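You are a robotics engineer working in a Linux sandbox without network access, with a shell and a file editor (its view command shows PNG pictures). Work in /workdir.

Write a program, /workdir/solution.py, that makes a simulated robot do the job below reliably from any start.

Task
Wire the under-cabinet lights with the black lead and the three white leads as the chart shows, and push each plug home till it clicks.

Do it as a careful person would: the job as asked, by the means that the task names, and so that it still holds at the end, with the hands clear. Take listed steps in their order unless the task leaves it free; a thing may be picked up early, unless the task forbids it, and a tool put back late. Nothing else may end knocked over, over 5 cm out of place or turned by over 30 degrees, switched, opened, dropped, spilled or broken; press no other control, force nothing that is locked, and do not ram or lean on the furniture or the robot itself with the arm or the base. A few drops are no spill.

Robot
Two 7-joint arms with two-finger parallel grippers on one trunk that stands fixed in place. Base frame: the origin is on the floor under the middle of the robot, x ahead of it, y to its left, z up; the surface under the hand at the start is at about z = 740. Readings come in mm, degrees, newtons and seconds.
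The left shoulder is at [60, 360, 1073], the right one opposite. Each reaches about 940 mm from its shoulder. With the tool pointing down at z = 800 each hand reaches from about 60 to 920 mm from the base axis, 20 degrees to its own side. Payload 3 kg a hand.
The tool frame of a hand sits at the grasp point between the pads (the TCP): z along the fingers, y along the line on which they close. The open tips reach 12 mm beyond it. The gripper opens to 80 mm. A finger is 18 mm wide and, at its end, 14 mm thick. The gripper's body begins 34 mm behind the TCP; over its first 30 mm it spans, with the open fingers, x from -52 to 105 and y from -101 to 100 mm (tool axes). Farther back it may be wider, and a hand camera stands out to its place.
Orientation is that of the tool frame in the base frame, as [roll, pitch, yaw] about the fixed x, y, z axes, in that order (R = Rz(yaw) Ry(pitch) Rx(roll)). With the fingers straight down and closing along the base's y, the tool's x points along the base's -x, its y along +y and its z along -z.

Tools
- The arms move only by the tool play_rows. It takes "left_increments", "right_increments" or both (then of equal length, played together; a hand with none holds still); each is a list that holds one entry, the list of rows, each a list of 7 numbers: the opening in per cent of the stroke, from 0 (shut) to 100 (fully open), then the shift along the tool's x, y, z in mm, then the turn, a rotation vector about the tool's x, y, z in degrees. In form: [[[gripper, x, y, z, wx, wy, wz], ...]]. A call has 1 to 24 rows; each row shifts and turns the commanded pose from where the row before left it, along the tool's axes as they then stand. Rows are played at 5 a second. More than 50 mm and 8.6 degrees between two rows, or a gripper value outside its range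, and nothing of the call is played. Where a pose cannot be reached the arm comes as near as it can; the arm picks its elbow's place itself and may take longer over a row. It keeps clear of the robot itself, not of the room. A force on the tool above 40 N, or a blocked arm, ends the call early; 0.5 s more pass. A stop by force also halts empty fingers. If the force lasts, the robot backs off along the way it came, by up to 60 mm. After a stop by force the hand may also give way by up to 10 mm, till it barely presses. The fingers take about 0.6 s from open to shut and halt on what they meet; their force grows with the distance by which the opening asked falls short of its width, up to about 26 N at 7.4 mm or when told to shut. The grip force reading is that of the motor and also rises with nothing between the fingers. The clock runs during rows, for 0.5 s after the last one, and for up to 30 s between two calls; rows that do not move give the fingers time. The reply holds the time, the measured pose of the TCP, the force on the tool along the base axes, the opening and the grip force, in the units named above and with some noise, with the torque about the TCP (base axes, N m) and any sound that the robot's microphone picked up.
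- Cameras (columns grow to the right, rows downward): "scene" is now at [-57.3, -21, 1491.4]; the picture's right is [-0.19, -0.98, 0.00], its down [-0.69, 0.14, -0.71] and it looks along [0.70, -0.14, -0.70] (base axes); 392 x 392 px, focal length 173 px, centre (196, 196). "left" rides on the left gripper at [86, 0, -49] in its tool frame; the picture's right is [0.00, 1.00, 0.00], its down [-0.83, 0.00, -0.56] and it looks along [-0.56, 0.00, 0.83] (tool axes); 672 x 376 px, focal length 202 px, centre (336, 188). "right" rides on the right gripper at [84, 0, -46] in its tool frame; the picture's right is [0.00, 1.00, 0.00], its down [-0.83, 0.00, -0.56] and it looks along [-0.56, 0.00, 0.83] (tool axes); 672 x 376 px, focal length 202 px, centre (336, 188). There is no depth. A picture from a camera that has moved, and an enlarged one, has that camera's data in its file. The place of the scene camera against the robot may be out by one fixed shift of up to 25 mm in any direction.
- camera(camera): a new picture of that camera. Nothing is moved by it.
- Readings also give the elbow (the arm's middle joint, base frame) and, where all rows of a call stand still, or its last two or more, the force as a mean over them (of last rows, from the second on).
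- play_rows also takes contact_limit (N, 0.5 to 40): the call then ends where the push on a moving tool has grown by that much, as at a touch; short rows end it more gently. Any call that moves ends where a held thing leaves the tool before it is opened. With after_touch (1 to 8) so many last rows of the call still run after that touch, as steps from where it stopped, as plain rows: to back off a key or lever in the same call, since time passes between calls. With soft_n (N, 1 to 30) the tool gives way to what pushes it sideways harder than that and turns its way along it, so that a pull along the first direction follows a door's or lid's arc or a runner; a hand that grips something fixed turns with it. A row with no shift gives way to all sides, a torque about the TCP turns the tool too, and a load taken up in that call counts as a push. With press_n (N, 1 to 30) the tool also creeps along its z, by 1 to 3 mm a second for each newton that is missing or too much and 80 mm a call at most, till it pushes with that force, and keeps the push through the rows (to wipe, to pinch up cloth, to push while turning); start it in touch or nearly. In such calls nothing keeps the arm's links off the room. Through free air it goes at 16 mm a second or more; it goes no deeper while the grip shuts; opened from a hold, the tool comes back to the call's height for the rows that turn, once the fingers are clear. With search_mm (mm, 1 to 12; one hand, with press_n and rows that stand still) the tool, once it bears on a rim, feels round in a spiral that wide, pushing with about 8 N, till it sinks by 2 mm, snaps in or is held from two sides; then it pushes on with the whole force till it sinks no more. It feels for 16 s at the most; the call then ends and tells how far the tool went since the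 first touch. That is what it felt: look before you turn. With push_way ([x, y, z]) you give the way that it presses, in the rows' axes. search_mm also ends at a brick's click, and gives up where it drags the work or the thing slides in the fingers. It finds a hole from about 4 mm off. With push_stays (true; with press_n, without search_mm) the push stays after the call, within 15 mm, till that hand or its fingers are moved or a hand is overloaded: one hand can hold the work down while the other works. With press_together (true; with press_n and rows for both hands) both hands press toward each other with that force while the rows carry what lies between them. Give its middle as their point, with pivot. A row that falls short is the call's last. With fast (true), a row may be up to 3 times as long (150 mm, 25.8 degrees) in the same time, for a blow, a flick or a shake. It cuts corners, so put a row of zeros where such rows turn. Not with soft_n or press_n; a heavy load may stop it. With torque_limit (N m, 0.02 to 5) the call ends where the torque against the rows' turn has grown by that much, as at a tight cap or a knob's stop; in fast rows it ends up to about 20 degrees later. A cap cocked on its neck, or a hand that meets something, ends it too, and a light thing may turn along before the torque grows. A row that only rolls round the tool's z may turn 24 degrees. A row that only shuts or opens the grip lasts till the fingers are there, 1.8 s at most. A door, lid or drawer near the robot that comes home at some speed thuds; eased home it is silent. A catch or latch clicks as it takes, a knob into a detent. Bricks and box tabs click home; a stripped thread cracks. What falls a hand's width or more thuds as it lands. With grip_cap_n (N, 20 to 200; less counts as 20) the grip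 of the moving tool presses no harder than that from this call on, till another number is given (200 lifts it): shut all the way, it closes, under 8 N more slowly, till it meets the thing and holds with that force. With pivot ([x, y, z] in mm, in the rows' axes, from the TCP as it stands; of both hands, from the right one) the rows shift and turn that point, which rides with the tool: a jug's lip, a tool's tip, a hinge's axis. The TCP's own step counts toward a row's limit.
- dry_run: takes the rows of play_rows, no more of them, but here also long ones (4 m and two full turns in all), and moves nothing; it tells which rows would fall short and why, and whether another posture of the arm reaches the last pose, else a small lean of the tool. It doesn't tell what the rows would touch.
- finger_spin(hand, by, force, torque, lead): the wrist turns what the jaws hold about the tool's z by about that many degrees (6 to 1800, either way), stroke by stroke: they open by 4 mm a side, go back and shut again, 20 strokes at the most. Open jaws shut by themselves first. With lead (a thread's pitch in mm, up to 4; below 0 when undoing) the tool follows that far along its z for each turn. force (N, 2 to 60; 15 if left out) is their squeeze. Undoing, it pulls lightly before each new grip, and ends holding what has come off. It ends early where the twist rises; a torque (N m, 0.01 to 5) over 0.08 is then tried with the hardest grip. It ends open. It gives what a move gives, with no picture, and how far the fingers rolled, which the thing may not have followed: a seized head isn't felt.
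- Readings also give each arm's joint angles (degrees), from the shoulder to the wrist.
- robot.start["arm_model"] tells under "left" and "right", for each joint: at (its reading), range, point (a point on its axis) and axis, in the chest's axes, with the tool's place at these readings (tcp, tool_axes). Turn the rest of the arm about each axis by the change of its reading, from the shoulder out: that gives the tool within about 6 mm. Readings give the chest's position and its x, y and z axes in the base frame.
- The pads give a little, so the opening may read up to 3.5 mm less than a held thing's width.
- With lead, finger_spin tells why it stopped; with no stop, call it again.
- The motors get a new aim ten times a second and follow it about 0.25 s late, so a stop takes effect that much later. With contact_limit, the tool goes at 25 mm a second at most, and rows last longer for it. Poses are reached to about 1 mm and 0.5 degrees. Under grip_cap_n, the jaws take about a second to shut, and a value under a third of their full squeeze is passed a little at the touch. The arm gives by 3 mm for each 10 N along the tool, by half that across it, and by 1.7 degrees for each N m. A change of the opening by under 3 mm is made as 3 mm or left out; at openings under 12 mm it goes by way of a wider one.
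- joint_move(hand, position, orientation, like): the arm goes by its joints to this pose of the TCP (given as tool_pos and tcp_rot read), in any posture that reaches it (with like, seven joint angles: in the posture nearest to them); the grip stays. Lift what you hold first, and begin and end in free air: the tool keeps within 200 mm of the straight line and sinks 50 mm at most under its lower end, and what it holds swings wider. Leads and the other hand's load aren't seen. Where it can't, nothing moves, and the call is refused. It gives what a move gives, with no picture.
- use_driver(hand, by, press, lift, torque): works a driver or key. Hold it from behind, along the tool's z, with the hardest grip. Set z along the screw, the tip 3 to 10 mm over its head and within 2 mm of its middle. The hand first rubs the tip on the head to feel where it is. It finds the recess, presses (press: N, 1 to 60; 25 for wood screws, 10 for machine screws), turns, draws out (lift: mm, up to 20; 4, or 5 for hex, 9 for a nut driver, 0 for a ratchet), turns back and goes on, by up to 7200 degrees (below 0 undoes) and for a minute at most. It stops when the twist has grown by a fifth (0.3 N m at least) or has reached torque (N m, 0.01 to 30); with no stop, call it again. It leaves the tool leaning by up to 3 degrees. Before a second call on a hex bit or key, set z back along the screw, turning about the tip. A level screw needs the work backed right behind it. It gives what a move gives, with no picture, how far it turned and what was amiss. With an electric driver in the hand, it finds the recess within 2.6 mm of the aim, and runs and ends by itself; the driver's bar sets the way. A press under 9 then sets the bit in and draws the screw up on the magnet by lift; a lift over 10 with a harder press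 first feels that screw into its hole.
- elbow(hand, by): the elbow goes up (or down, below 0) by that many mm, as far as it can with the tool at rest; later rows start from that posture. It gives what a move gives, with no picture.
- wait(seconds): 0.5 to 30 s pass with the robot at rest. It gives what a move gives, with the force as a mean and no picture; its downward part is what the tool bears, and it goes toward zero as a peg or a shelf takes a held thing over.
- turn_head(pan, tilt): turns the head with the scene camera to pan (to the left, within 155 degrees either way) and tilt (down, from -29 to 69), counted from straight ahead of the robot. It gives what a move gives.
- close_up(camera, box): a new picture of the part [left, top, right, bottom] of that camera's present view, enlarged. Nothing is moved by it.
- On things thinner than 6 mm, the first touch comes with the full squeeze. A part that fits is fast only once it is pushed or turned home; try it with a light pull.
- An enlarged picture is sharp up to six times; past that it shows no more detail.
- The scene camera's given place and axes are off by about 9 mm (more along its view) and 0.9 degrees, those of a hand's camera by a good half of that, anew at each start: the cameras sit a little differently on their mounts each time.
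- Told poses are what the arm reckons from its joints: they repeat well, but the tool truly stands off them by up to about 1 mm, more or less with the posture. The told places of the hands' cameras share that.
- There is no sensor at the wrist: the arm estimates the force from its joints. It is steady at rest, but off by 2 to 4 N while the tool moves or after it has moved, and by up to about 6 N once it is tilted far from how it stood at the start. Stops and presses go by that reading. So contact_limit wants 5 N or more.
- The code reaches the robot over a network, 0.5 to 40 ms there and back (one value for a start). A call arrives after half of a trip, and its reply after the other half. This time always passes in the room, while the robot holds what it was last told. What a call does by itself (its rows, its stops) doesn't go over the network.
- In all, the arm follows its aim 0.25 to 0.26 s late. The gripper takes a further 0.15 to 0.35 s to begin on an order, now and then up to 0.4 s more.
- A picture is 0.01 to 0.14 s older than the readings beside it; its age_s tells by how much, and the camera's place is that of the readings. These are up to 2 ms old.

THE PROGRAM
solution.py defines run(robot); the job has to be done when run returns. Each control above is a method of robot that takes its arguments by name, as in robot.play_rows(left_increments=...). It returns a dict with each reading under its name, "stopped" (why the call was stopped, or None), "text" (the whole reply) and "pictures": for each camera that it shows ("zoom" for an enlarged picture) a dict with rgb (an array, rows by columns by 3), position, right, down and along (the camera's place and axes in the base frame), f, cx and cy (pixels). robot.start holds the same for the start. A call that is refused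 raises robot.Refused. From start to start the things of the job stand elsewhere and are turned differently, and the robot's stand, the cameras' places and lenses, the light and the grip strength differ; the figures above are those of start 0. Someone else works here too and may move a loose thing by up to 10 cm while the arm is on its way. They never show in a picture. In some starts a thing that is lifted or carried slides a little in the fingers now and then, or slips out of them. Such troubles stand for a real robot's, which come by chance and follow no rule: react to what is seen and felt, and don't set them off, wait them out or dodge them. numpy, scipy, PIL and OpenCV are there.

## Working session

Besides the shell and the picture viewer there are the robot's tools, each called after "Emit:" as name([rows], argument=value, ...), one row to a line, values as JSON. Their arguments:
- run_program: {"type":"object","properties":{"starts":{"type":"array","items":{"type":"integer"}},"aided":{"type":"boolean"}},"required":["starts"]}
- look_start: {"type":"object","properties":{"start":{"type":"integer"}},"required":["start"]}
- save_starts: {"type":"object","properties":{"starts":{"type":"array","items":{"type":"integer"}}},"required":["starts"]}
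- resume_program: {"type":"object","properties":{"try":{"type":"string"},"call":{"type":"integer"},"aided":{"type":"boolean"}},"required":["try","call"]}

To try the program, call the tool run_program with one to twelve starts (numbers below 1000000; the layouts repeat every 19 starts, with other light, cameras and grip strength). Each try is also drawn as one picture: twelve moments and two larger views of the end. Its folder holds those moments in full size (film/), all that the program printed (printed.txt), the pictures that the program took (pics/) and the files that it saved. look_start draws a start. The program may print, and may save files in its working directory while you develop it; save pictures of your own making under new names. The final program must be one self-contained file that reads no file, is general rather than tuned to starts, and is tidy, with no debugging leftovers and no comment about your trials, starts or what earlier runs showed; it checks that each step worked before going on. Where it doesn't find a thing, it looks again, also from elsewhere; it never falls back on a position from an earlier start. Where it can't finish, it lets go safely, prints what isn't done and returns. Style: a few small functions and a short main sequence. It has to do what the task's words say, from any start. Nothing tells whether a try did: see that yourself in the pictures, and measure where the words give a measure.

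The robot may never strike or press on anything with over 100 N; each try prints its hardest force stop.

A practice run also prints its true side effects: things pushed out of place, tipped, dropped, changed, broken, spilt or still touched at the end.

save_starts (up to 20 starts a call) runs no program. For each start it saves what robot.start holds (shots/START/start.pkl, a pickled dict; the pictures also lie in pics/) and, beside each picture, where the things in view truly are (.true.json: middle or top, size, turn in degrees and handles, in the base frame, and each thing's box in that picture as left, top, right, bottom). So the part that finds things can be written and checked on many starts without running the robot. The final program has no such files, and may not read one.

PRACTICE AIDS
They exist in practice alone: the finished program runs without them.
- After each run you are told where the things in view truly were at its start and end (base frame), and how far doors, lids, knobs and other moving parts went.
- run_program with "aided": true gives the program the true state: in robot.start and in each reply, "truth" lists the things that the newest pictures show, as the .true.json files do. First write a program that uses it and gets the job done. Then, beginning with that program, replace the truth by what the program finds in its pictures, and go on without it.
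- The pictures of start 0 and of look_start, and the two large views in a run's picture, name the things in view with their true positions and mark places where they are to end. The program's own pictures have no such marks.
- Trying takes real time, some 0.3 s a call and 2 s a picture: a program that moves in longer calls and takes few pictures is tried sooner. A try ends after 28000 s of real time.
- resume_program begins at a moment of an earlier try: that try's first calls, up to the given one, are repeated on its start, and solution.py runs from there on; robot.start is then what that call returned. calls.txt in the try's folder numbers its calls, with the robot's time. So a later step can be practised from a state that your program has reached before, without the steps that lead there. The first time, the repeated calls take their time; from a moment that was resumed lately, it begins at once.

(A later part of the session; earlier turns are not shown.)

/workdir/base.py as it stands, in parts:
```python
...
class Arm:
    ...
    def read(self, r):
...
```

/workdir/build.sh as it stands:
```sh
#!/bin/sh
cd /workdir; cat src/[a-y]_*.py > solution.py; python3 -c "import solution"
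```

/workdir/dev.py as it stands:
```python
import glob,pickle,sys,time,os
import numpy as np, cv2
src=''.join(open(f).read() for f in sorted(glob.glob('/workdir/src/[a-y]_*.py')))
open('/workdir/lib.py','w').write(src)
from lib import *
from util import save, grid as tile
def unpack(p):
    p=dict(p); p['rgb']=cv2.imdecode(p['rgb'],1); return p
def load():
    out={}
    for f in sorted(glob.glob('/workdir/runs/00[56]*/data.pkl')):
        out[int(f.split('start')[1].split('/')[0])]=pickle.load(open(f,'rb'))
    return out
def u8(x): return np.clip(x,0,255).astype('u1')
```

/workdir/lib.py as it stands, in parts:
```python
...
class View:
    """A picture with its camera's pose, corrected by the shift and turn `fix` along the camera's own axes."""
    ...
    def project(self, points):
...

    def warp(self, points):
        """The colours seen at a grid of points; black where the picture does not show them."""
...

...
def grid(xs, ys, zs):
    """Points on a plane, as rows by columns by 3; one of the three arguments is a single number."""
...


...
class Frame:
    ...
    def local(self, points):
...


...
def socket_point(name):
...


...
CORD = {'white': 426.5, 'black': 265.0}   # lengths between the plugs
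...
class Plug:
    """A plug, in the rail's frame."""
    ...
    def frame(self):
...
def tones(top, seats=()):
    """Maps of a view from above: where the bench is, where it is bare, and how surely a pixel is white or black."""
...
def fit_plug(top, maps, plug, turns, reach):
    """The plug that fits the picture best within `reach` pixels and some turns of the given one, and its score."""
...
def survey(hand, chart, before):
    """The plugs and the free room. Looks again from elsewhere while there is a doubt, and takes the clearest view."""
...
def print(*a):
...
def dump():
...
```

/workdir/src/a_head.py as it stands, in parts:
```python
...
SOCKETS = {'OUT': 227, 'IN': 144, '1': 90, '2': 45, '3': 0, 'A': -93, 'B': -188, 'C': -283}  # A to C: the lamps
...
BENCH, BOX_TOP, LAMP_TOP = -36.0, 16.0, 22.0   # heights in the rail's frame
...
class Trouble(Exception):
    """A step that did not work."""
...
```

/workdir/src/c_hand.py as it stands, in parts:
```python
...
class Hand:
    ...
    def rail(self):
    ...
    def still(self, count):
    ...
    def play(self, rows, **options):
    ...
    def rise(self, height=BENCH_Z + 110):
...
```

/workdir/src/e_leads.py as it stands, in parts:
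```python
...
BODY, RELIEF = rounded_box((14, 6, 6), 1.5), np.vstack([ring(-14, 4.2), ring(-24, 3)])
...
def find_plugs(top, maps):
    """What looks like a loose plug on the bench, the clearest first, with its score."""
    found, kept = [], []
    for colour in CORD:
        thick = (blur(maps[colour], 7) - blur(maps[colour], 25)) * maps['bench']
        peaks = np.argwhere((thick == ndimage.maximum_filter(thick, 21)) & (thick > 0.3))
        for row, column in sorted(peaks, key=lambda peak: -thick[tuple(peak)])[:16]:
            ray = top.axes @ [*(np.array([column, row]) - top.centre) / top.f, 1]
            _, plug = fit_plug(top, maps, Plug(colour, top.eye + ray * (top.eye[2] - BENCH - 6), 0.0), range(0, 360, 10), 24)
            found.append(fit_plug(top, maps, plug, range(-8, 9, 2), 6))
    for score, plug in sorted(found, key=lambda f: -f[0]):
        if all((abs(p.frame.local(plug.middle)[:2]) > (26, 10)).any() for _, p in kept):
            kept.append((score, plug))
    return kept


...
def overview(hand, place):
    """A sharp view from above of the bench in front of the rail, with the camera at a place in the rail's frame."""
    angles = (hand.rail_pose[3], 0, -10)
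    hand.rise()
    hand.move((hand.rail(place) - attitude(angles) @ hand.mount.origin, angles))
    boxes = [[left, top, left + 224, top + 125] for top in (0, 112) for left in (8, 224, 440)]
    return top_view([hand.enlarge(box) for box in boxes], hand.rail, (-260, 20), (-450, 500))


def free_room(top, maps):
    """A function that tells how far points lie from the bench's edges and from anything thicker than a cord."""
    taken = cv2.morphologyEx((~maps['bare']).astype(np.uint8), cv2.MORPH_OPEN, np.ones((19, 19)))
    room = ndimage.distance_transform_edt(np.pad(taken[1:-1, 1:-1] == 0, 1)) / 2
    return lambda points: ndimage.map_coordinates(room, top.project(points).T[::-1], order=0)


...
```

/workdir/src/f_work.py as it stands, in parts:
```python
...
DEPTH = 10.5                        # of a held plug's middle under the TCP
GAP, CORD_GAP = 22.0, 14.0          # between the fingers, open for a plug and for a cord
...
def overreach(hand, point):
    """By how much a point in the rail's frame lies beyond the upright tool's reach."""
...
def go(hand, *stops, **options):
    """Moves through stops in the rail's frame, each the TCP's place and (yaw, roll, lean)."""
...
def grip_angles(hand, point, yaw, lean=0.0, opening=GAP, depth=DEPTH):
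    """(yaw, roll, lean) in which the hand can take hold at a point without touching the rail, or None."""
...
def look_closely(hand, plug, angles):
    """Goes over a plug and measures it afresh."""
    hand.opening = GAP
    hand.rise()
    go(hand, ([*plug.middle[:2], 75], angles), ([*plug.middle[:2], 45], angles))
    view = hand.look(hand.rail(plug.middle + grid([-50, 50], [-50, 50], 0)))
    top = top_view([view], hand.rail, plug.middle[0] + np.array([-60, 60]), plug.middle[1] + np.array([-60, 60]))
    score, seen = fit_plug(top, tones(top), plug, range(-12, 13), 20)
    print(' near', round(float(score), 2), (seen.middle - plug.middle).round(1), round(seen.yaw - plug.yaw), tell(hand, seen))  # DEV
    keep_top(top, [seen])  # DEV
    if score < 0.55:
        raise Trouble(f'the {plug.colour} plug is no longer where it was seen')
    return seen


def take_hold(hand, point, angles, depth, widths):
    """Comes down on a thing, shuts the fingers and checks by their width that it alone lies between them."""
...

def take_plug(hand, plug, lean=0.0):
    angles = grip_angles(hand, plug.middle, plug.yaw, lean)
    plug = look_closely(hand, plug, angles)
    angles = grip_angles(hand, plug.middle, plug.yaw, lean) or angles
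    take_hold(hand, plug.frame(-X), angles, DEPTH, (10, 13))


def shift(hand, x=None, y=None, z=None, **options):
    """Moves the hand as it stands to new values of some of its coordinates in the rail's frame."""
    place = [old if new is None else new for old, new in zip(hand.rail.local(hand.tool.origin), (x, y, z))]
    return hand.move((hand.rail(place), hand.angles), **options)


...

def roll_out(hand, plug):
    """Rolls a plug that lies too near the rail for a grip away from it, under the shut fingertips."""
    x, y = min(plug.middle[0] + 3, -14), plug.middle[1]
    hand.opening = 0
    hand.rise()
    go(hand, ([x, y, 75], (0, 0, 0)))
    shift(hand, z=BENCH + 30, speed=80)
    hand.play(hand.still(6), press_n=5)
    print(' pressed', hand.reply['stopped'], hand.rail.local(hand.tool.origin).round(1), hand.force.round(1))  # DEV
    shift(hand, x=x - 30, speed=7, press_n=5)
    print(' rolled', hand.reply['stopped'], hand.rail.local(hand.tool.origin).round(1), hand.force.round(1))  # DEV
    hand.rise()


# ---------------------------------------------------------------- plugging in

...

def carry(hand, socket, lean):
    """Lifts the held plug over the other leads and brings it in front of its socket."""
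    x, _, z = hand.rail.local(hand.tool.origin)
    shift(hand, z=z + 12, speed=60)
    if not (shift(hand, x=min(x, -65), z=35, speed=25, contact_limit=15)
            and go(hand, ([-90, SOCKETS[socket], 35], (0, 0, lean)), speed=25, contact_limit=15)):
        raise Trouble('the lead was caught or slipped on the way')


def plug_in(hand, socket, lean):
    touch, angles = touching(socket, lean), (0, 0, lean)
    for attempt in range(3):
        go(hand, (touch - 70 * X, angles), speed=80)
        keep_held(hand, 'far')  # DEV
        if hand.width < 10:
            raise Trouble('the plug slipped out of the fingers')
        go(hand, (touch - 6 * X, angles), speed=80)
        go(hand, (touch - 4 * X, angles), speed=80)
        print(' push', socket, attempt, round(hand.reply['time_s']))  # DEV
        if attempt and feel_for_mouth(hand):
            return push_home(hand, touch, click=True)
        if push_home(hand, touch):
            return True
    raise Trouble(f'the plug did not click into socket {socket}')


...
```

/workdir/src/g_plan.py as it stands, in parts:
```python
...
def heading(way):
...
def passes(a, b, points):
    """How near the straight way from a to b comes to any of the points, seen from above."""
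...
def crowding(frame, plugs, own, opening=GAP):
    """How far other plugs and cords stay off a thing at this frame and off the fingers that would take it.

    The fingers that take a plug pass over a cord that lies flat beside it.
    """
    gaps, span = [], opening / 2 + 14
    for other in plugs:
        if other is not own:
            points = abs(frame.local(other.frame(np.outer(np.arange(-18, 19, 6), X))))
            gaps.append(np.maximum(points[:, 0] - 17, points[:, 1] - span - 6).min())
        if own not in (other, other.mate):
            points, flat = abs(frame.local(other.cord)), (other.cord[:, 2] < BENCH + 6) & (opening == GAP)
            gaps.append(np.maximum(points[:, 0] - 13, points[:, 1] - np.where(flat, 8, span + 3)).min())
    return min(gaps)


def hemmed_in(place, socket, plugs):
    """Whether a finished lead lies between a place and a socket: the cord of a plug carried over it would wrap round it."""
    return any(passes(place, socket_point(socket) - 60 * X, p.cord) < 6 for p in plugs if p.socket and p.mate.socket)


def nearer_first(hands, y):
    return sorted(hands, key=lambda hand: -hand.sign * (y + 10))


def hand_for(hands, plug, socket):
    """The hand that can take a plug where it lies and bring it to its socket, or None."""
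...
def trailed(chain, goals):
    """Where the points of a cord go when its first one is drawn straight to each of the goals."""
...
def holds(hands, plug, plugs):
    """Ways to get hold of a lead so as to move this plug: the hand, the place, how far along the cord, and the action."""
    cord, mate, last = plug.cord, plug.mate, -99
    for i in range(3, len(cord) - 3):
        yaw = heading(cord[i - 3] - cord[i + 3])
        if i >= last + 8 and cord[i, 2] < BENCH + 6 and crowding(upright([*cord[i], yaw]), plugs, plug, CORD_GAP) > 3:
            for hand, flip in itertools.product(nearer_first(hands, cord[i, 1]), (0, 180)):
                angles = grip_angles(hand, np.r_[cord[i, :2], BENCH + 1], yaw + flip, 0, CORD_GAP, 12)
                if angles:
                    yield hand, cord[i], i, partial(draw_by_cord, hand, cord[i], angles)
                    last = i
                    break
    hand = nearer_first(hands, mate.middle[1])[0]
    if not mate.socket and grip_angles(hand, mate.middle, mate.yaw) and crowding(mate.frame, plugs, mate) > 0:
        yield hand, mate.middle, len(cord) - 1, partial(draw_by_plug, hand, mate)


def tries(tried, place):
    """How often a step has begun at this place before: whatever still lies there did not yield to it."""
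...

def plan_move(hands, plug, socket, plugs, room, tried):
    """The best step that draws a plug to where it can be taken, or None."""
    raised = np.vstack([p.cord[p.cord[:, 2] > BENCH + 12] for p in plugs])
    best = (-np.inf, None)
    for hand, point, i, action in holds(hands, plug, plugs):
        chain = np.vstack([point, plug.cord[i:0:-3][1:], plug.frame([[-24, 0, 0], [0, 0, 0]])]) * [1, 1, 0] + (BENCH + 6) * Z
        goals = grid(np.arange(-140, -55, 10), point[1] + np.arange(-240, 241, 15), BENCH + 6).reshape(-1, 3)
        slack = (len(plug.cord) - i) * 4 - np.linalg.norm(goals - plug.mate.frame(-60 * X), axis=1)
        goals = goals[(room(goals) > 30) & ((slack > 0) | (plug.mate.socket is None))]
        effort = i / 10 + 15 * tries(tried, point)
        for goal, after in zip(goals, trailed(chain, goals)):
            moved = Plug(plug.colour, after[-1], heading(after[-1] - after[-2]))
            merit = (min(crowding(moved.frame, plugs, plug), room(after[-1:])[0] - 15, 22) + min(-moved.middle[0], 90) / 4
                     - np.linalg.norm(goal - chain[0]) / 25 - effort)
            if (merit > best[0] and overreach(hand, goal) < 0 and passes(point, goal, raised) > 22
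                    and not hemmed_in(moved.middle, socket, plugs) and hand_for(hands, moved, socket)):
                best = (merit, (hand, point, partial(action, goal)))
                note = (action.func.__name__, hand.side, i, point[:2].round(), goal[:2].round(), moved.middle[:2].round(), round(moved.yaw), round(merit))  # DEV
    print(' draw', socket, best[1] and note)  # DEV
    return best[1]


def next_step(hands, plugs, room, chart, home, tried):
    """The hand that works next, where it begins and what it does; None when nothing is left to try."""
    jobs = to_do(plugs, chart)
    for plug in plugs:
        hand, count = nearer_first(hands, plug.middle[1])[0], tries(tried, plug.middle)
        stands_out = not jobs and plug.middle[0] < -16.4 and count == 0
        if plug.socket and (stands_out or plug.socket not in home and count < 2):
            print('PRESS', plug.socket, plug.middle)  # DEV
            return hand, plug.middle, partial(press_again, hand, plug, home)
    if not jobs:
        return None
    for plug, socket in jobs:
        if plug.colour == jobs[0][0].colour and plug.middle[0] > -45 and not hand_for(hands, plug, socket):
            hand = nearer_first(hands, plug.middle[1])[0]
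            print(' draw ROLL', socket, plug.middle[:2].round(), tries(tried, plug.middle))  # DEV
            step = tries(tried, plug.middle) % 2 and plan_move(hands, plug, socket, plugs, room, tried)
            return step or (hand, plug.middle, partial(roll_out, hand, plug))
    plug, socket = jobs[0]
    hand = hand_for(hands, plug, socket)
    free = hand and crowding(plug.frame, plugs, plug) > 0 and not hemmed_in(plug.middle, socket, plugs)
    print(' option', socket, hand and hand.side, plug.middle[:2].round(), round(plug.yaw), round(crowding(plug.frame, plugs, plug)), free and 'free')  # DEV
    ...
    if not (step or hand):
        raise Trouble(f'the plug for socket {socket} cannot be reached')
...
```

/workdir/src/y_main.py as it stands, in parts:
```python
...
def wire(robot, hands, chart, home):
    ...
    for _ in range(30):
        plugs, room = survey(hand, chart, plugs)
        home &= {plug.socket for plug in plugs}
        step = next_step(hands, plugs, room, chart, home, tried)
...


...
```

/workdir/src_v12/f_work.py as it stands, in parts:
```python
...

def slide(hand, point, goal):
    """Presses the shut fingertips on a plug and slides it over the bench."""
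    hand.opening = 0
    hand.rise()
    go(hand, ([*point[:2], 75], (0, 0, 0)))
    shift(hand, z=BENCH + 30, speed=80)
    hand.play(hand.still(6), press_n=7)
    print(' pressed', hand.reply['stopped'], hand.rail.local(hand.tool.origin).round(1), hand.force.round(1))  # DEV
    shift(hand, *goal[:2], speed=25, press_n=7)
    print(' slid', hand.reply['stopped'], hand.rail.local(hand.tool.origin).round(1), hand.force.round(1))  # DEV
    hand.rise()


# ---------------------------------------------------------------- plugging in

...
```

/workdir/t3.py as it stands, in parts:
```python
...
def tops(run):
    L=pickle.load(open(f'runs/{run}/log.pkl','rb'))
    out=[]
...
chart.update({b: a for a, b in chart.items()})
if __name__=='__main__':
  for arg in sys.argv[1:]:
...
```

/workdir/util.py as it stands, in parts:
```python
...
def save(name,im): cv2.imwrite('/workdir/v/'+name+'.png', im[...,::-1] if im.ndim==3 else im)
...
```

View /workdir/v/a.png

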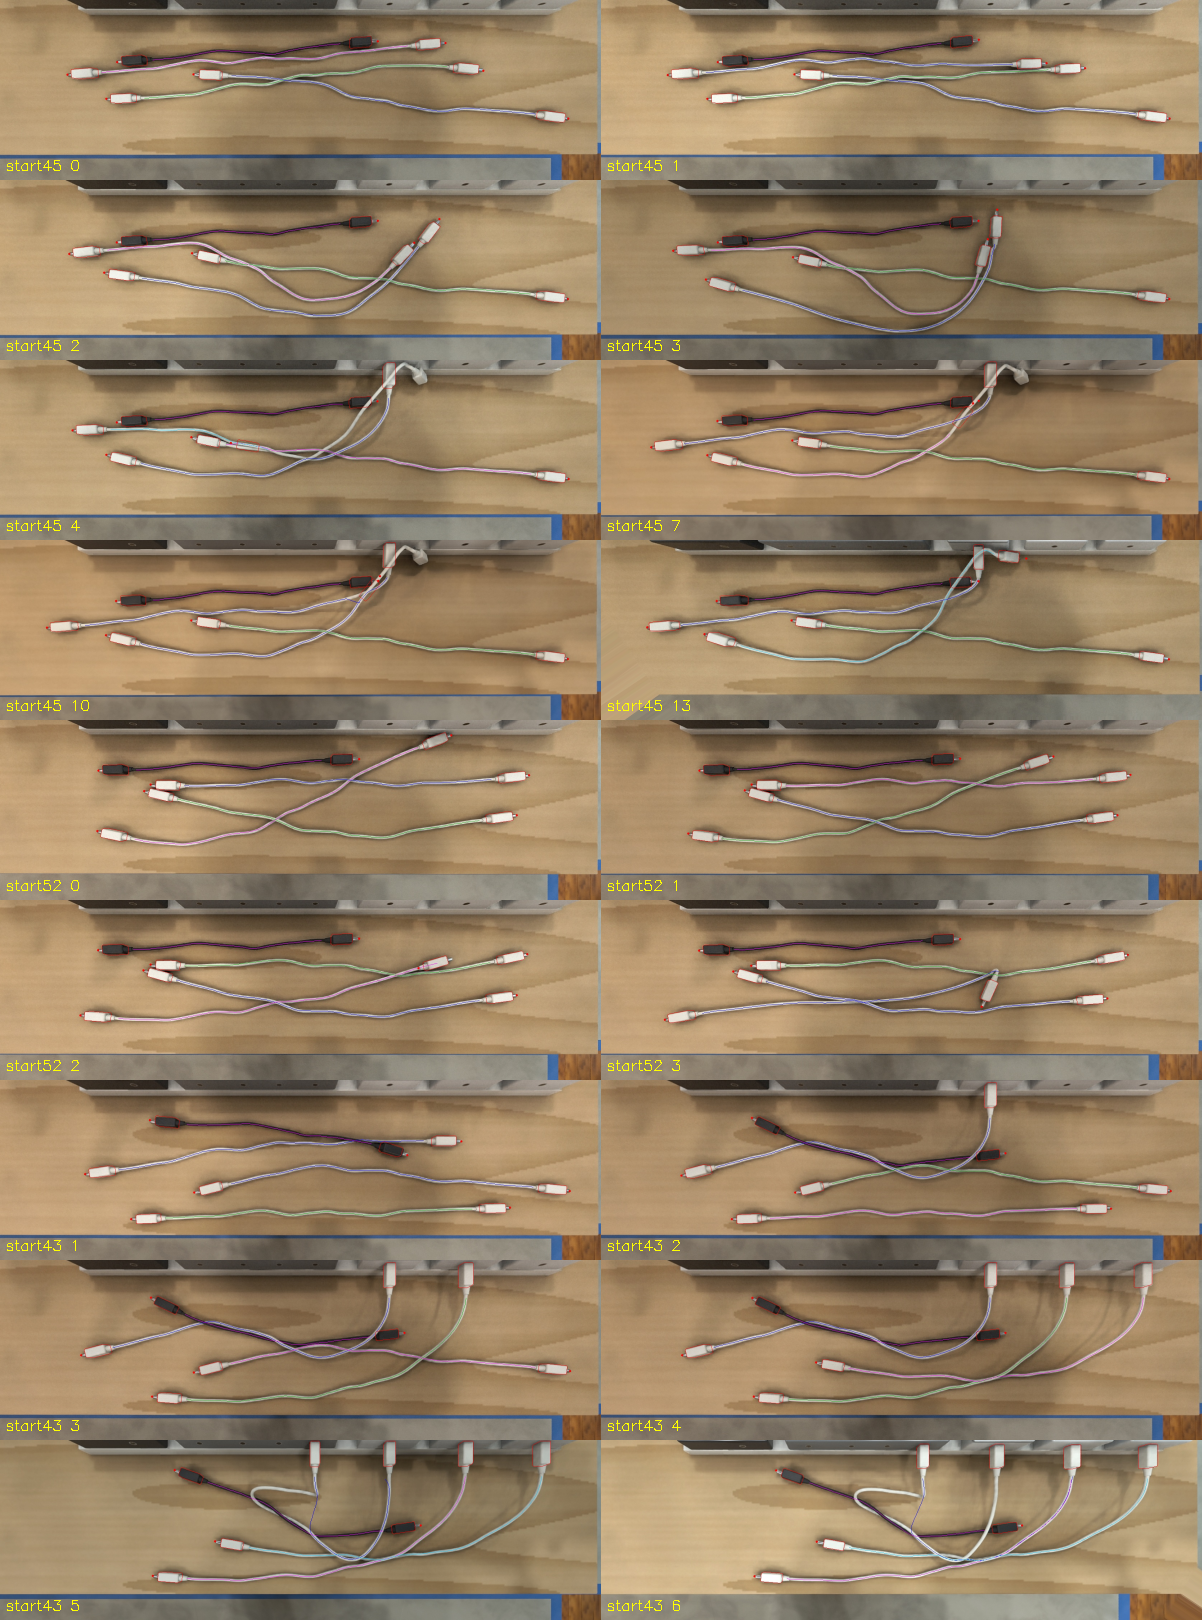

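```bash
cd /workdir && cat > t7.py <<'E'
from t3 import *
def nears(run):
    L=pickle.load(open(f'runs/{run}/log.pkl','rb')); out=[]
    for l in L:
        if l[0].startswith('near'):
            p=dict(l[1]); p['rgb']=cv2.imdecode(p['rgb'],1).astype('f4'); p['shown']=np.unpackbits(p['shown'])[:p['rgb'].shape[0]*p['rgb'].shape[1]].reshape(p['rgb'].shape[:2])>0
            out.append(View(p))
    return out
def strip(top,plug,z=2):
    return top.warp(plug.frame(grid(np.arange(-40,40,.4),np.arange(-14,14,.4),z))).transpose(1,0,2)
if __name__=='__main__':
    data=[]
    for d in sorted(glob.glob('runs/01[23]*')):
        for k,top in enumerate(nears(d[5:])[:10]):
            ray=top.axes@[*(np.array([120,120])-top.centre)/top.f,1]; c=top.eye+ray*(top.eye[2]-BENCH-2); c[2]=BENCH+6
            try: maps=tones(top)
            except Exception: continue
            s,p=max((fit_plug(top,maps,Plug(col,c,0.),range(0,360,10),16) for col in CORD),key=lambda f:f[0])
            s,p=fit_plug(top,maps,p,range(-8,9,2),6)
            s2,p2=fit_plug(top,maps,Plug(p.colour,p.middle,p.yaw+180),range(-8,9,2),16)
            if s>0.6: data.append((d[5:],k,top,s,p,s2,p2))
    pickle.dump(data,open('/tmp/near.pkl','wb'))
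    data.sort(key=lambda d:d[3]-d[5]); builtins.print(len(data),[round(float(d[3]-d[5]),2) for d in data[::8]])
    ims=[]
    for d in data[:24]+data[24::8][:18]:
        im=u8(strip(d[2],d[4])).copy(); cv2.putText(im,f'{d[0][9:]} {d[1]} {d[3]-d[5]:.2f}',(2,66),0,.4,(255,255,0),1); ims.append(im)
    save('a',tile(ims,6))
E
rm -f v/a.png; time python3 t7.py
```

```text
165 [0.02, 0.06, 0.1, 0.1, 0.11, 0.11, 0.11, 0.11, 0.11, 0.11, 0.11, 0.11, 0.11, 0.12, 0.12, 0.12, 0.12, 0.12, 0.12, 0.12, 0.13]
real	1m16.149s
user	1m14.378s
sys	0m0.779s
```

View /workdir/v/a.png

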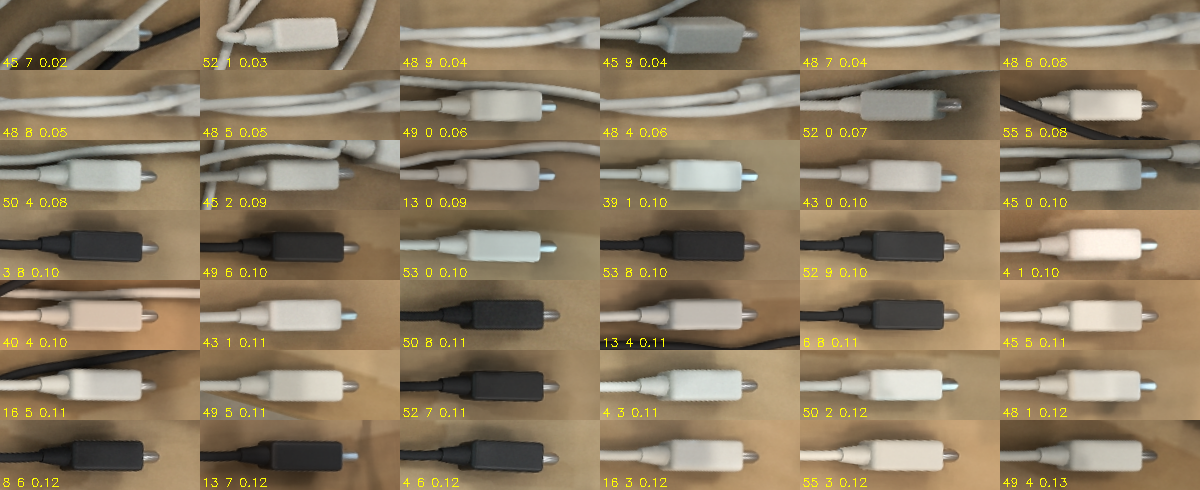

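```bash
cd /workdir && cat > ed.py <<'E'
def sub(f,a,b):
    f='/workdir/src/'+f; s=open(f).read(); assert s.count(a)==1,(f,a,s.count(a)); open(f,'w').write(s.replace(a,b))
def between(f,a,b,new):
    f='/workdir/src/'+f; s=open(f).read(); i=s.index(a); j=s.index(b,i) if b else len(s); open(f,'w').write(s[:i]+new+s[j:])
E
python3 - <<'E'
from ed import *
sub('e_leads.py','''            found.append(fit_plug(top, maps, plug, range(-8, 9, 2), 6))
''','''            found.append(fit_plug(top, maps, plug, np.r_[-8:9:2, 172:189:2], 12))
''')
sub('e_leads.py','''    angles = (hand.rail_pose[3], 0, -10)
    hand.rise()
''','''    angles, place = (hand.rail_pose[3], 0, -10), np.multiply(place, (1, 1, max(hand.lens['f'] / 200, 1)))
    hand.rise()
''')
sub('f_work.py','fit_plug(top, tones(top), plug, range(-12, 13), 20)','fit_plug(top, tones(top), plug, np.r_[-12:13, 168:193], 20)')
between('f_work.py','def take_plug','def shift','''def take_plug(hand, plug, lean=0.0):
    angles = grip_angles(hand, plug.middle, plug.yaw, lean)
    seen = look_closely(hand, plug, angles)
    reverse = np.cos(np.radians(seen.yaw - plug.yaw)) < 0
    angles = grip_angles(hand, seen.middle, seen.yaw, lean) or (None if reverse else angles)
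    if angles is None:
        raise Trouble(f'the {plug.colour} plug lies the other way round')
    take_hold(hand, seen.frame(-X), angles, DEPTH, (10, 13))


''')
between('f_work.py','def roll_out','# ---------------------------------------------------------------- plugging in','''def slide(hand, point, goal):
    """Presses the shut fingertips lightly on a plug and slides it over the bench, slowly lest it roll."""
    hand.opening = 0
    hand.rise()
    go(hand, ([*point[:2], 75], (0, 0, 0)), ([*point[:2], 30], (0, 0, 0)))
    if shift(hand, z=BENCH + 30, speed=25, contact_limit=8):
        hand.play(hand.still(6), press_n=5)
        print(' pressed', hand.reply['stopped'], hand.rail.local(hand.tool.origin).round(1), hand.force.round(1))  # DEV
        shift(hand, *goal[:2], speed=7, press_n=5)
        print(' slid', hand.reply['stopped'], hand.rail.local(hand.tool.origin).round(1), hand.force.round(1))  # DEV
    hand.rise()


''')
between('f_work.py','def carry','def plug_in','''def way_to(plug, socket, start, end):
    """Stops for carrying a plug to its socket while the tool turns from one attitude to another.

    Where the other end is plugged in, the cord is lifted off the bench and comes down as far out as its loop
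    will reach: it then lands on the other leads and does not sweep them to the edge.
    """
    here, there = np.r_[plug.middle[:2], 35], np.array([-50.0, SOCKETS[socket], 35])
    if not plug.mate.socket:
        return [(here, start), (there, end)]
    length, anchor = CORD[plug.colour], socket_point(plug.mate.socket) - 60 * X
    landing = np.r_[-40 - (length - abs(there[1] - anchor[1])) / 2, there[1:]]
    stops = []
    for share in np.linspace(0, 1, 5):
        place = here + share * (landing - here)
        height = np.sqrt(np.clip((length - 110) ** 2 - np.sum((place - anchor)[:2] ** 2), 35 ** 2, 200 ** 2))
        stops.append(([*place[:2], height], np.add(start, share * np.subtract(end, start))))
    return stops + [(landing, end), (there, end)]


def carry(hand, plug, socket, lean):
    shift(hand, z=hand.rail.local(hand.tool.origin)[2] + 12, speed=60)
    stops = way_to(plug, socket, hand.angles - (hand.rail_pose[3], 0, 0), (0, 0, lean))
    if not go(hand, *stops, speed=25, contact_limit=15):
        raise Trouble('the lead was caught or slipped on the way')


''')
sub('f_work.py','go(hand, (touch - 70 * X, angles), speed=80)','go(hand, (touch - 25 * X, angles), speed=60)')
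sub('f_work.py','    carry(hand, socket, lean)\n','    carry(hand, plug, socket, lean)\n')

sub('g_plan.py','''(other.cord[:, 2] < BENCH + 6) & (opening == GAP)
            gaps.append(np.maximum(points[:, 0] - 13, points[:, 1] - np.where(flat, 8, span + 3)).min())''',
'''(other.cord[:, 2] < BENCH + 4) & (opening == GAP)
            gaps.append(np.maximum(points[:, 0] - 13, points[:, 1] - np.where(flat, 13, span + 3)).min())''')
between('g_plan.py','def hemmed_in','def nearer_first','''def hemmed_in(place, mate, socket, plugs):
    """Whether a plug would be carried back over a finished lead that its cord has passed: it would wrap round that."""
    back = (SOCKETS[socket] - place[1]) * (mate.middle[1] - place[1]) > 0
    return back and any(passes(place, socket_point(socket) - 60 * X, p.cord) < 6 for p in plugs if p.socket and p.mate.socket)


''')
sub('g_plan.py','''    cord, mate, last = plug.cord, plug.mate, -99
''','''    cord, mate, last = plug.cord, plug.mate, -99
    point, hand = np.r_[min(plug.middle[0], -14), plug.middle[1:]], nearer_first(hands, plug.middle[1])[0]
    yield hand, point, 0, partial(slide, hand, point)
''')
between('g_plan.py','def plan_move','def next_step','''def plan_move(hands, plug, socket, plugs, room, tried):
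    """The best step that brings a plug to where it can be taken, or None."""
    raised = np.vstack([p.cord[p.cord[:, 2] > BENCH + 12] for p in plugs] + [p.middle for p in plugs if p.socket])
    others = [p.frame(x * X) for p in plugs if p is not plug for x in (-15, 15)]
    cords = np.vstack([p.cord for p in plugs if plug not in (p, p.mate)])
    best = (-np.inf, None)
    for hand, point, i, action in holds(hands, plug, plugs):
        chain = np.vstack([point, plug.cord[i:0:-3][1:], plug.frame([[-24, 0, 0], [0, 0, 0]])]) * [1, 1, 0] + (BENCH + 6) * Z
        xs, ys = (np.arange(-140, -55, 10), np.arange(-240, 241, 15)) if i else (np.arange(-150, -39, 5), np.arange(-40, 41, 10))
        goals = grid(xs, point[1] + ys, BENCH + 6).reshape(-1, 3)
        slack = (len(plug.cord) - i) * 4 - np.linalg.norm(goals - plug.mate.frame(-60 * X), axis=1)
        goals = goals[(room(goals) > 30) & ((slack > 0) | (plug.mate.socket is None))]
        for goal, after in zip(goals, trailed(chain, goals)):
            moved, way = Plug(plug.colour, after[-1], heading(after[-1] - after[-2])), np.linalg.norm(goal - chain[0])
            effort = way / 25 + i / 10 if i else way / 8 + 10 * (passes((3 * point + goal) / 4, goal, cords) < 8)
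            merit = (min(2 * crowding(moved.frame, plugs, plug), room(after[-1:])[0] - 15, 22) + min(-moved.middle[0], 70) / 4
                     - effort - 15 * tries(tried, point))
            if (merit > best[0] and way > 8 and overreach(hand, goal) < 0 and passes(point, goal, raised) > 22
                    and (i or passes(point, goal, others) > 22)
                    and not hemmed_in(moved.middle, plug.mate, socket, plugs) and hand_for(hands, moved, socket)):
                best = (merit, (hand, point, partial(action, goal)))
                note = (action.func.__name__, hand.side, i, point[:2].round(), goal[:2].round(), moved.middle[:2].round(), round(moved.yaw), round(crowding(moved.frame, plugs, plug)), round(merit))  # DEV
    print(' draw', socket, best[1] and note)  # DEV
    return best[1]


''')
between('g_plan.py','''            hand = nearer_first(hands, plug.middle[1])[0]
            print(' draw ROLL''','    plug, socket = jobs[0]','''            step = plan_move(hands, plug, socket, plugs, room, tried)
            if step:
                return step
''')
sub('g_plan.py','not hemmed_in(plug.middle, socket, plugs)','not hemmed_in(plug.middle, plug.mate, socket, plugs)')
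sub('g_plan.py','plug.middle[0] < -16.4','plug.middle[0] < -14.9')
E
./build.sh; (python3 t3.py 013_start45:0,1 013_start52:0,1,2 013_start56:6 013_start49:0 013_start55:0 013_start43:0 > /tmp/o1 &  python3 t3.py 013_start38:0,1,2,3 013_start48:0,1,2,3 013_start40:0 > /tmp/o2; wait); cat /tmp/o1 /tmp/o2 | grep -v -e survey -e join | sed -e 's/array//g' -e 's/  */ /g'; for s in 45 56 49; do grep 'survey white' runs/013_start$s/log.txt | tail -1; done
```

```text
== 013_start45 0 []
 draw A ('slide', 'right', 0, ([ -43., -157.]), ([-100., -137.]), ([-100., -137.]), -86, 10, 20)
doubt 0 13 0
== 013_start45 1 []
 option A right [ -69. -157.] -88 -4 False
 draw A ('slide', 'right', 0, ([ -69., -157.]), ([ -45., -117.]), ([ -45., -117.]), -88, 18, 22)
doubt 0 14 0
== 013_start52 0 []
 draw A ('draw_by_cord', 'left', 72, ([-139., 116.]), ([-140., 326.]), ([-98., 19.]), -67, 11, 24)
doubt 0 13 1
== 013_start52 1 []
 draw A ('draw_by_cord', 'right', 34, ([-102., -17.]), ([-140., 163.]), ([-96., 7.]), -76, 12, 29)
doubt 0 13 1
== 013_start52 2 []
 option A right [ -68. -169.] -74 -3 False
 draw A ('draw_by_cord', 'right', 26, ([-105., -47.]), ([-140., 73.]), ([-104., -49.]), -74, 11, 32)
doubt 0 14 1
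== 013_start56 6 ['1', '2', '3', 'A', 'B', 'C']
 draw IN ('draw_by_plug', 'left', 65, ([-37., 299.]), ([-140., 464.]), ([-36., 176.]), -84, 69, 12)
doubt 0 12 1
== 013_start49 0 []
 draw A ('slide', 'right', 0, ([ -38., -200.]), ([-135., -160.]), ([-135., -160.]), -82, 10, 24)
doubt 0 13 1
== 013_start55 0 []
 draw C ('slide', 'right', 0, ([ -28., -258.]), ([ -70., -278.]), ([ -70., -278.]), -90, 121, 34)
doubt 0 13 1
== 013_start43 0 []
 draw A ('slide', 'right', 0, ([ -37., -179.]), ([ -80., -189.]), ([ -80., -189.]), -84, 22, 34)
doubt 0 13 1
== 013_start38 0 []
 draw C ('slide', 'right', 0, ([ -20., -337.]), ([ -70., -337.]), ([ -70., -337.]), -78, 23, 33)
doubt 0 13 0
== 013_start38 1 []
 option A right [-153. -199.] -98 29 free
doubt 0 14 0
== 013_start38 2 ['A']
 option B right [ -76. -279.] -74 5 free
doubt 0 13 0
== 013_start38 3 ['A', 'B']
 option C right [ -47. -338.] -82 124 free
doubt 0 13 0
== 013_start48 0 []
 option A right [ -58. -166.] -86 9 free
doubt 0 13 0
== 013_start48 1 ['A']
 option B right [ -79. -227.] -82 8 free
doubt 0 13 0
== 013_start48 2 ['A', 'B']
 option C right [-116. -263.] -90 58 free
doubt 0 12 0
== 013_start48 3 ['A', 'B', 'C']
 option 3 left [-92. 291.] 92 27 free
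doubt 0 13 0
== 013_start40 0 []
 draw B ('slide', 'right', 0, ([ -27., -200.]), ([ -55., -160.]), ([ -55., -160.]), -84, 10, 25)
doubt 0 14 1
 survey white [('1', 0.0), ('2', 0.0), ('3', -0.5), ('A', 1.0), ('B', -0.5), ('C', 0.0)] []
 survey white [('1', -1.0), ('2', 0.0), ('3', 0.5), ('A', -1.0), ('B', -0.5), ('C', -1.0)] []
 survey white [('1', -0.5), ('2', 0.0), ('3', -0.5), ('A', -0.5), ('B', -0.5), ('C', -1.5)] []
```

```bash
cd /workdir && python3 - <<'E'
from ed import *
between('e_leads.py','def free_room','    room = ndimage','''def free_room(top, maps, plugs):
    """A function that tells how far points lie from the bench's edges and from any thing on it but the leads."""
    taken = (~maps['bare']).astype(np.uint8)
    for plug in plugs:
        cv2.fillConvexPoly(taken, cv2.convexHull(top.project(plug.frame(BODY * 1.7)).astype(np.int32)), 0)
    taken = cv2.morphologyEx(taken, cv2.MORPH_OPEN, np.ones((19, 19)))
''')
sub('e_leads.py','free_room(top, maps)\n\n\ndef survey','free_room(top, maps, plugs)\n\n\ndef survey')
sub('g_plan.py','''            effort = way / 25 + i / 10 if i else way / 8 + 10 * (passes((3 * point + goal) / 4, goal, cords) < 8)
            merit = (min(2 * crowding(moved.frame, plugs, plug), room(after[-1:])[0] - 15, 22) + min(-moved.middle[0], 70) / 4
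                     - effort - 15 * tries(tried, point))
''','''            shoves = i == 0 and passes((2 * point + goal) / 3, goal, cords) < min(passes(point, point, cords), 8)
            effort = (8 + way / 25 + i / 10 if i else way / 8) + 15 * tries(tried, point)
            space = min(2 * crowding(moved.frame, plugs, plug), room(after[-1:])[0] - 15, 0 if shoves else 20)
            merit = space + min(-moved.middle[0], 60) / 4 - effort
''')
E
./build.sh; (python3 t3.py 013_start45:0,1 013_start52:0,1,2 013_start56:6 013_start49:0 012_start13:0,1 > /tmp/o1 &  python3 t3.py 013_start38:0 013_start40:0 013_start55:0,1,2,3,4 012_start16:0 013_start50:6 > /tmp/o2; wait); cat /tmp/o1 /tmp/o2 | grep -v -e survey -e join -e doubt | sed -e 's/array//g' -e 's/  */ /g'
```

```text
== 013_start45 0 []
 draw A ('slide', 'right', 0, ([ -43., -157.]), ([ -45., -137.]), ([ -45., -137.]), -86, 12, 29)
== 013_start45 1 []
 option A right [ -69. -157.] -88 -4 False
 draw A ('slide', 'right', 0, ([ -69., -157.]), ([ -55., -137.]), ([ -55., -137.]), -88, 10, 31)
== 013_start52 0 []
 draw A ('slide', 'right', 0, ([ -14., -167.]), ([ -40., -157.]), ([ -37., -157.]), -70, 12, 25)
== 013_start52 1 []
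 draw A ('slide', 'right', 0, ([ -40., -168.]), ([ -40., -158.]), ([ -40., -158.]), -72, 10, 28)
== 013_start52 2 []
 option A right [ -68. -169.] -74 -3 False
 draw A ('slide', 'right', 0, ([ -68., -169.]), ([ -55., -149.]), ([ -55., -149.]), -74, 11, 31)
== 013_start56 6 ['1', '2', '3', 'A', 'B', 'C']
 draw IN ('draw_by_plug', 'left', 65, ([-37., 299.]), ([-140., 464.]), ([-36., 176.]), -84, 69, 4)
== 013_start49 0 []
 draw A ('slide', 'right', 0, ([ -38., -200.]), ([-100., -220.]), ([-100., -220.]), -82, 27, 27)
== 012_start13 0 []
 draw 2 ('slide', 'left', 0, ([-23., 124.]), ([-65., 84.]), ([-65., 84.]), 94, -2, 3)
== 012_start13 1 []
 draw A ('slide', 'right', 0, ([ -41., -170.]), ([ -50., -190.]), ([ -50., -190.]), -82, 8, 25)
== 013_start38 0 []
 draw C ('slide', 'right', 0, ([ -20., -337.]), ([ -60., -337.]), ([ -60., -337.]), -78, 25, 30)
== 013_start40 0 []
 draw B ('slide', 'right', 0, ([ -27., -200.]), ([ -55., -200.]), ([ -55., -200.]), -84, 11, 30)
== 013_start55 0 []
 draw C ('slide', 'right', 0, ([ -28., -258.]), ([ -60., -258.]), ([ -60., -258.]), -90, 101, 31)
== 013_start55 1 []
 draw 2 ('slide', 'left', 0, ([-23., 212.]), ([-85., 192.]), ([-85., 192.]), 88, 1, 7)
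== 013_start55 2 []
 option A right [-154. -103.] -94 23 free
== 013_start55 3 ['A']
 option B right [ -98. -122.] -100 25 free
== 013_start55 4 ['A', 'B']
 option C right [ -57. -263.] -98 61 free
== 012_start16 0 []
 draw C ('slide', 'right', 0, ([ -29., -333.]), ([ -60., -333.]), ([ -60., -333.]), -86, 28, 31)
== 013_start50 6 ['1', '2', '3', 'A', 'B', 'C']
 draw IN ('draw_by_plug', 'left', 65, ([-50., 267.]), ([-120., 417.]), ([-46., 118.]), -88, 11, 10)
```

```bash
cd /workdir && python3 - <<'E'
from ed import *
sub('g_plan.py','''def plan_move(hands, plug, socket, plugs, room, tried):
    """The best step that brings a plug to where it can be taken, or None."""''','''def plan_move(hands, plug, socket, plugs, room, tried, now=True):
    """The best step that brings a plug to where it can be taken, now or later; or None."""''')
sub('g_plan.py','''Plug(plug.colour, after[-1], heading''','''Plug(plug.colour, after[-1] + 3 * X, heading''')
sub('g_plan.py','merit = space + min','merit = space * (1 if now else 0.2) + min')
sub('g_plan.py','''            step = plan_move(hands, plug, socket, plugs, room, tried)
            if step:''','''            step = plan_move(hands, plug, socket, plugs, room, tried, plug is jobs[0][0])
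            if step:''')
sub('y_main.py','''        plugs, room = survey(hand, chart, plugs)
''','''        if _ > 19: break  # DEV
        plugs, room = survey(hand, chart, plugs)
''')
E
./build.sh; python3 t3.py 013_start55:1 012_start13:0 013_start52:0 | grep -v -e survey -e join -e doubt | sed -e 's/array//g' -e 's/  */ /g'
```

```text
== 013_start55 1 []
 draw 2 ('slide', 'left', 0, ([-23., 212.]), ([-60., 202.]), ([-57., 202.]), 88, -3, 8)
== 012_start13 0 []
 draw 2 ('slide', 'left', 0, ([-23., 124.]), ([-65., 84.]), ([-62., 84.]), 94, -3, 6)
== 013_start52 0 []
 draw A ('slide', 'right', 0, ([ -14., -167.]), ([ -45., -157.]), ([ -39., -157.]), -70, 10, 25)
```

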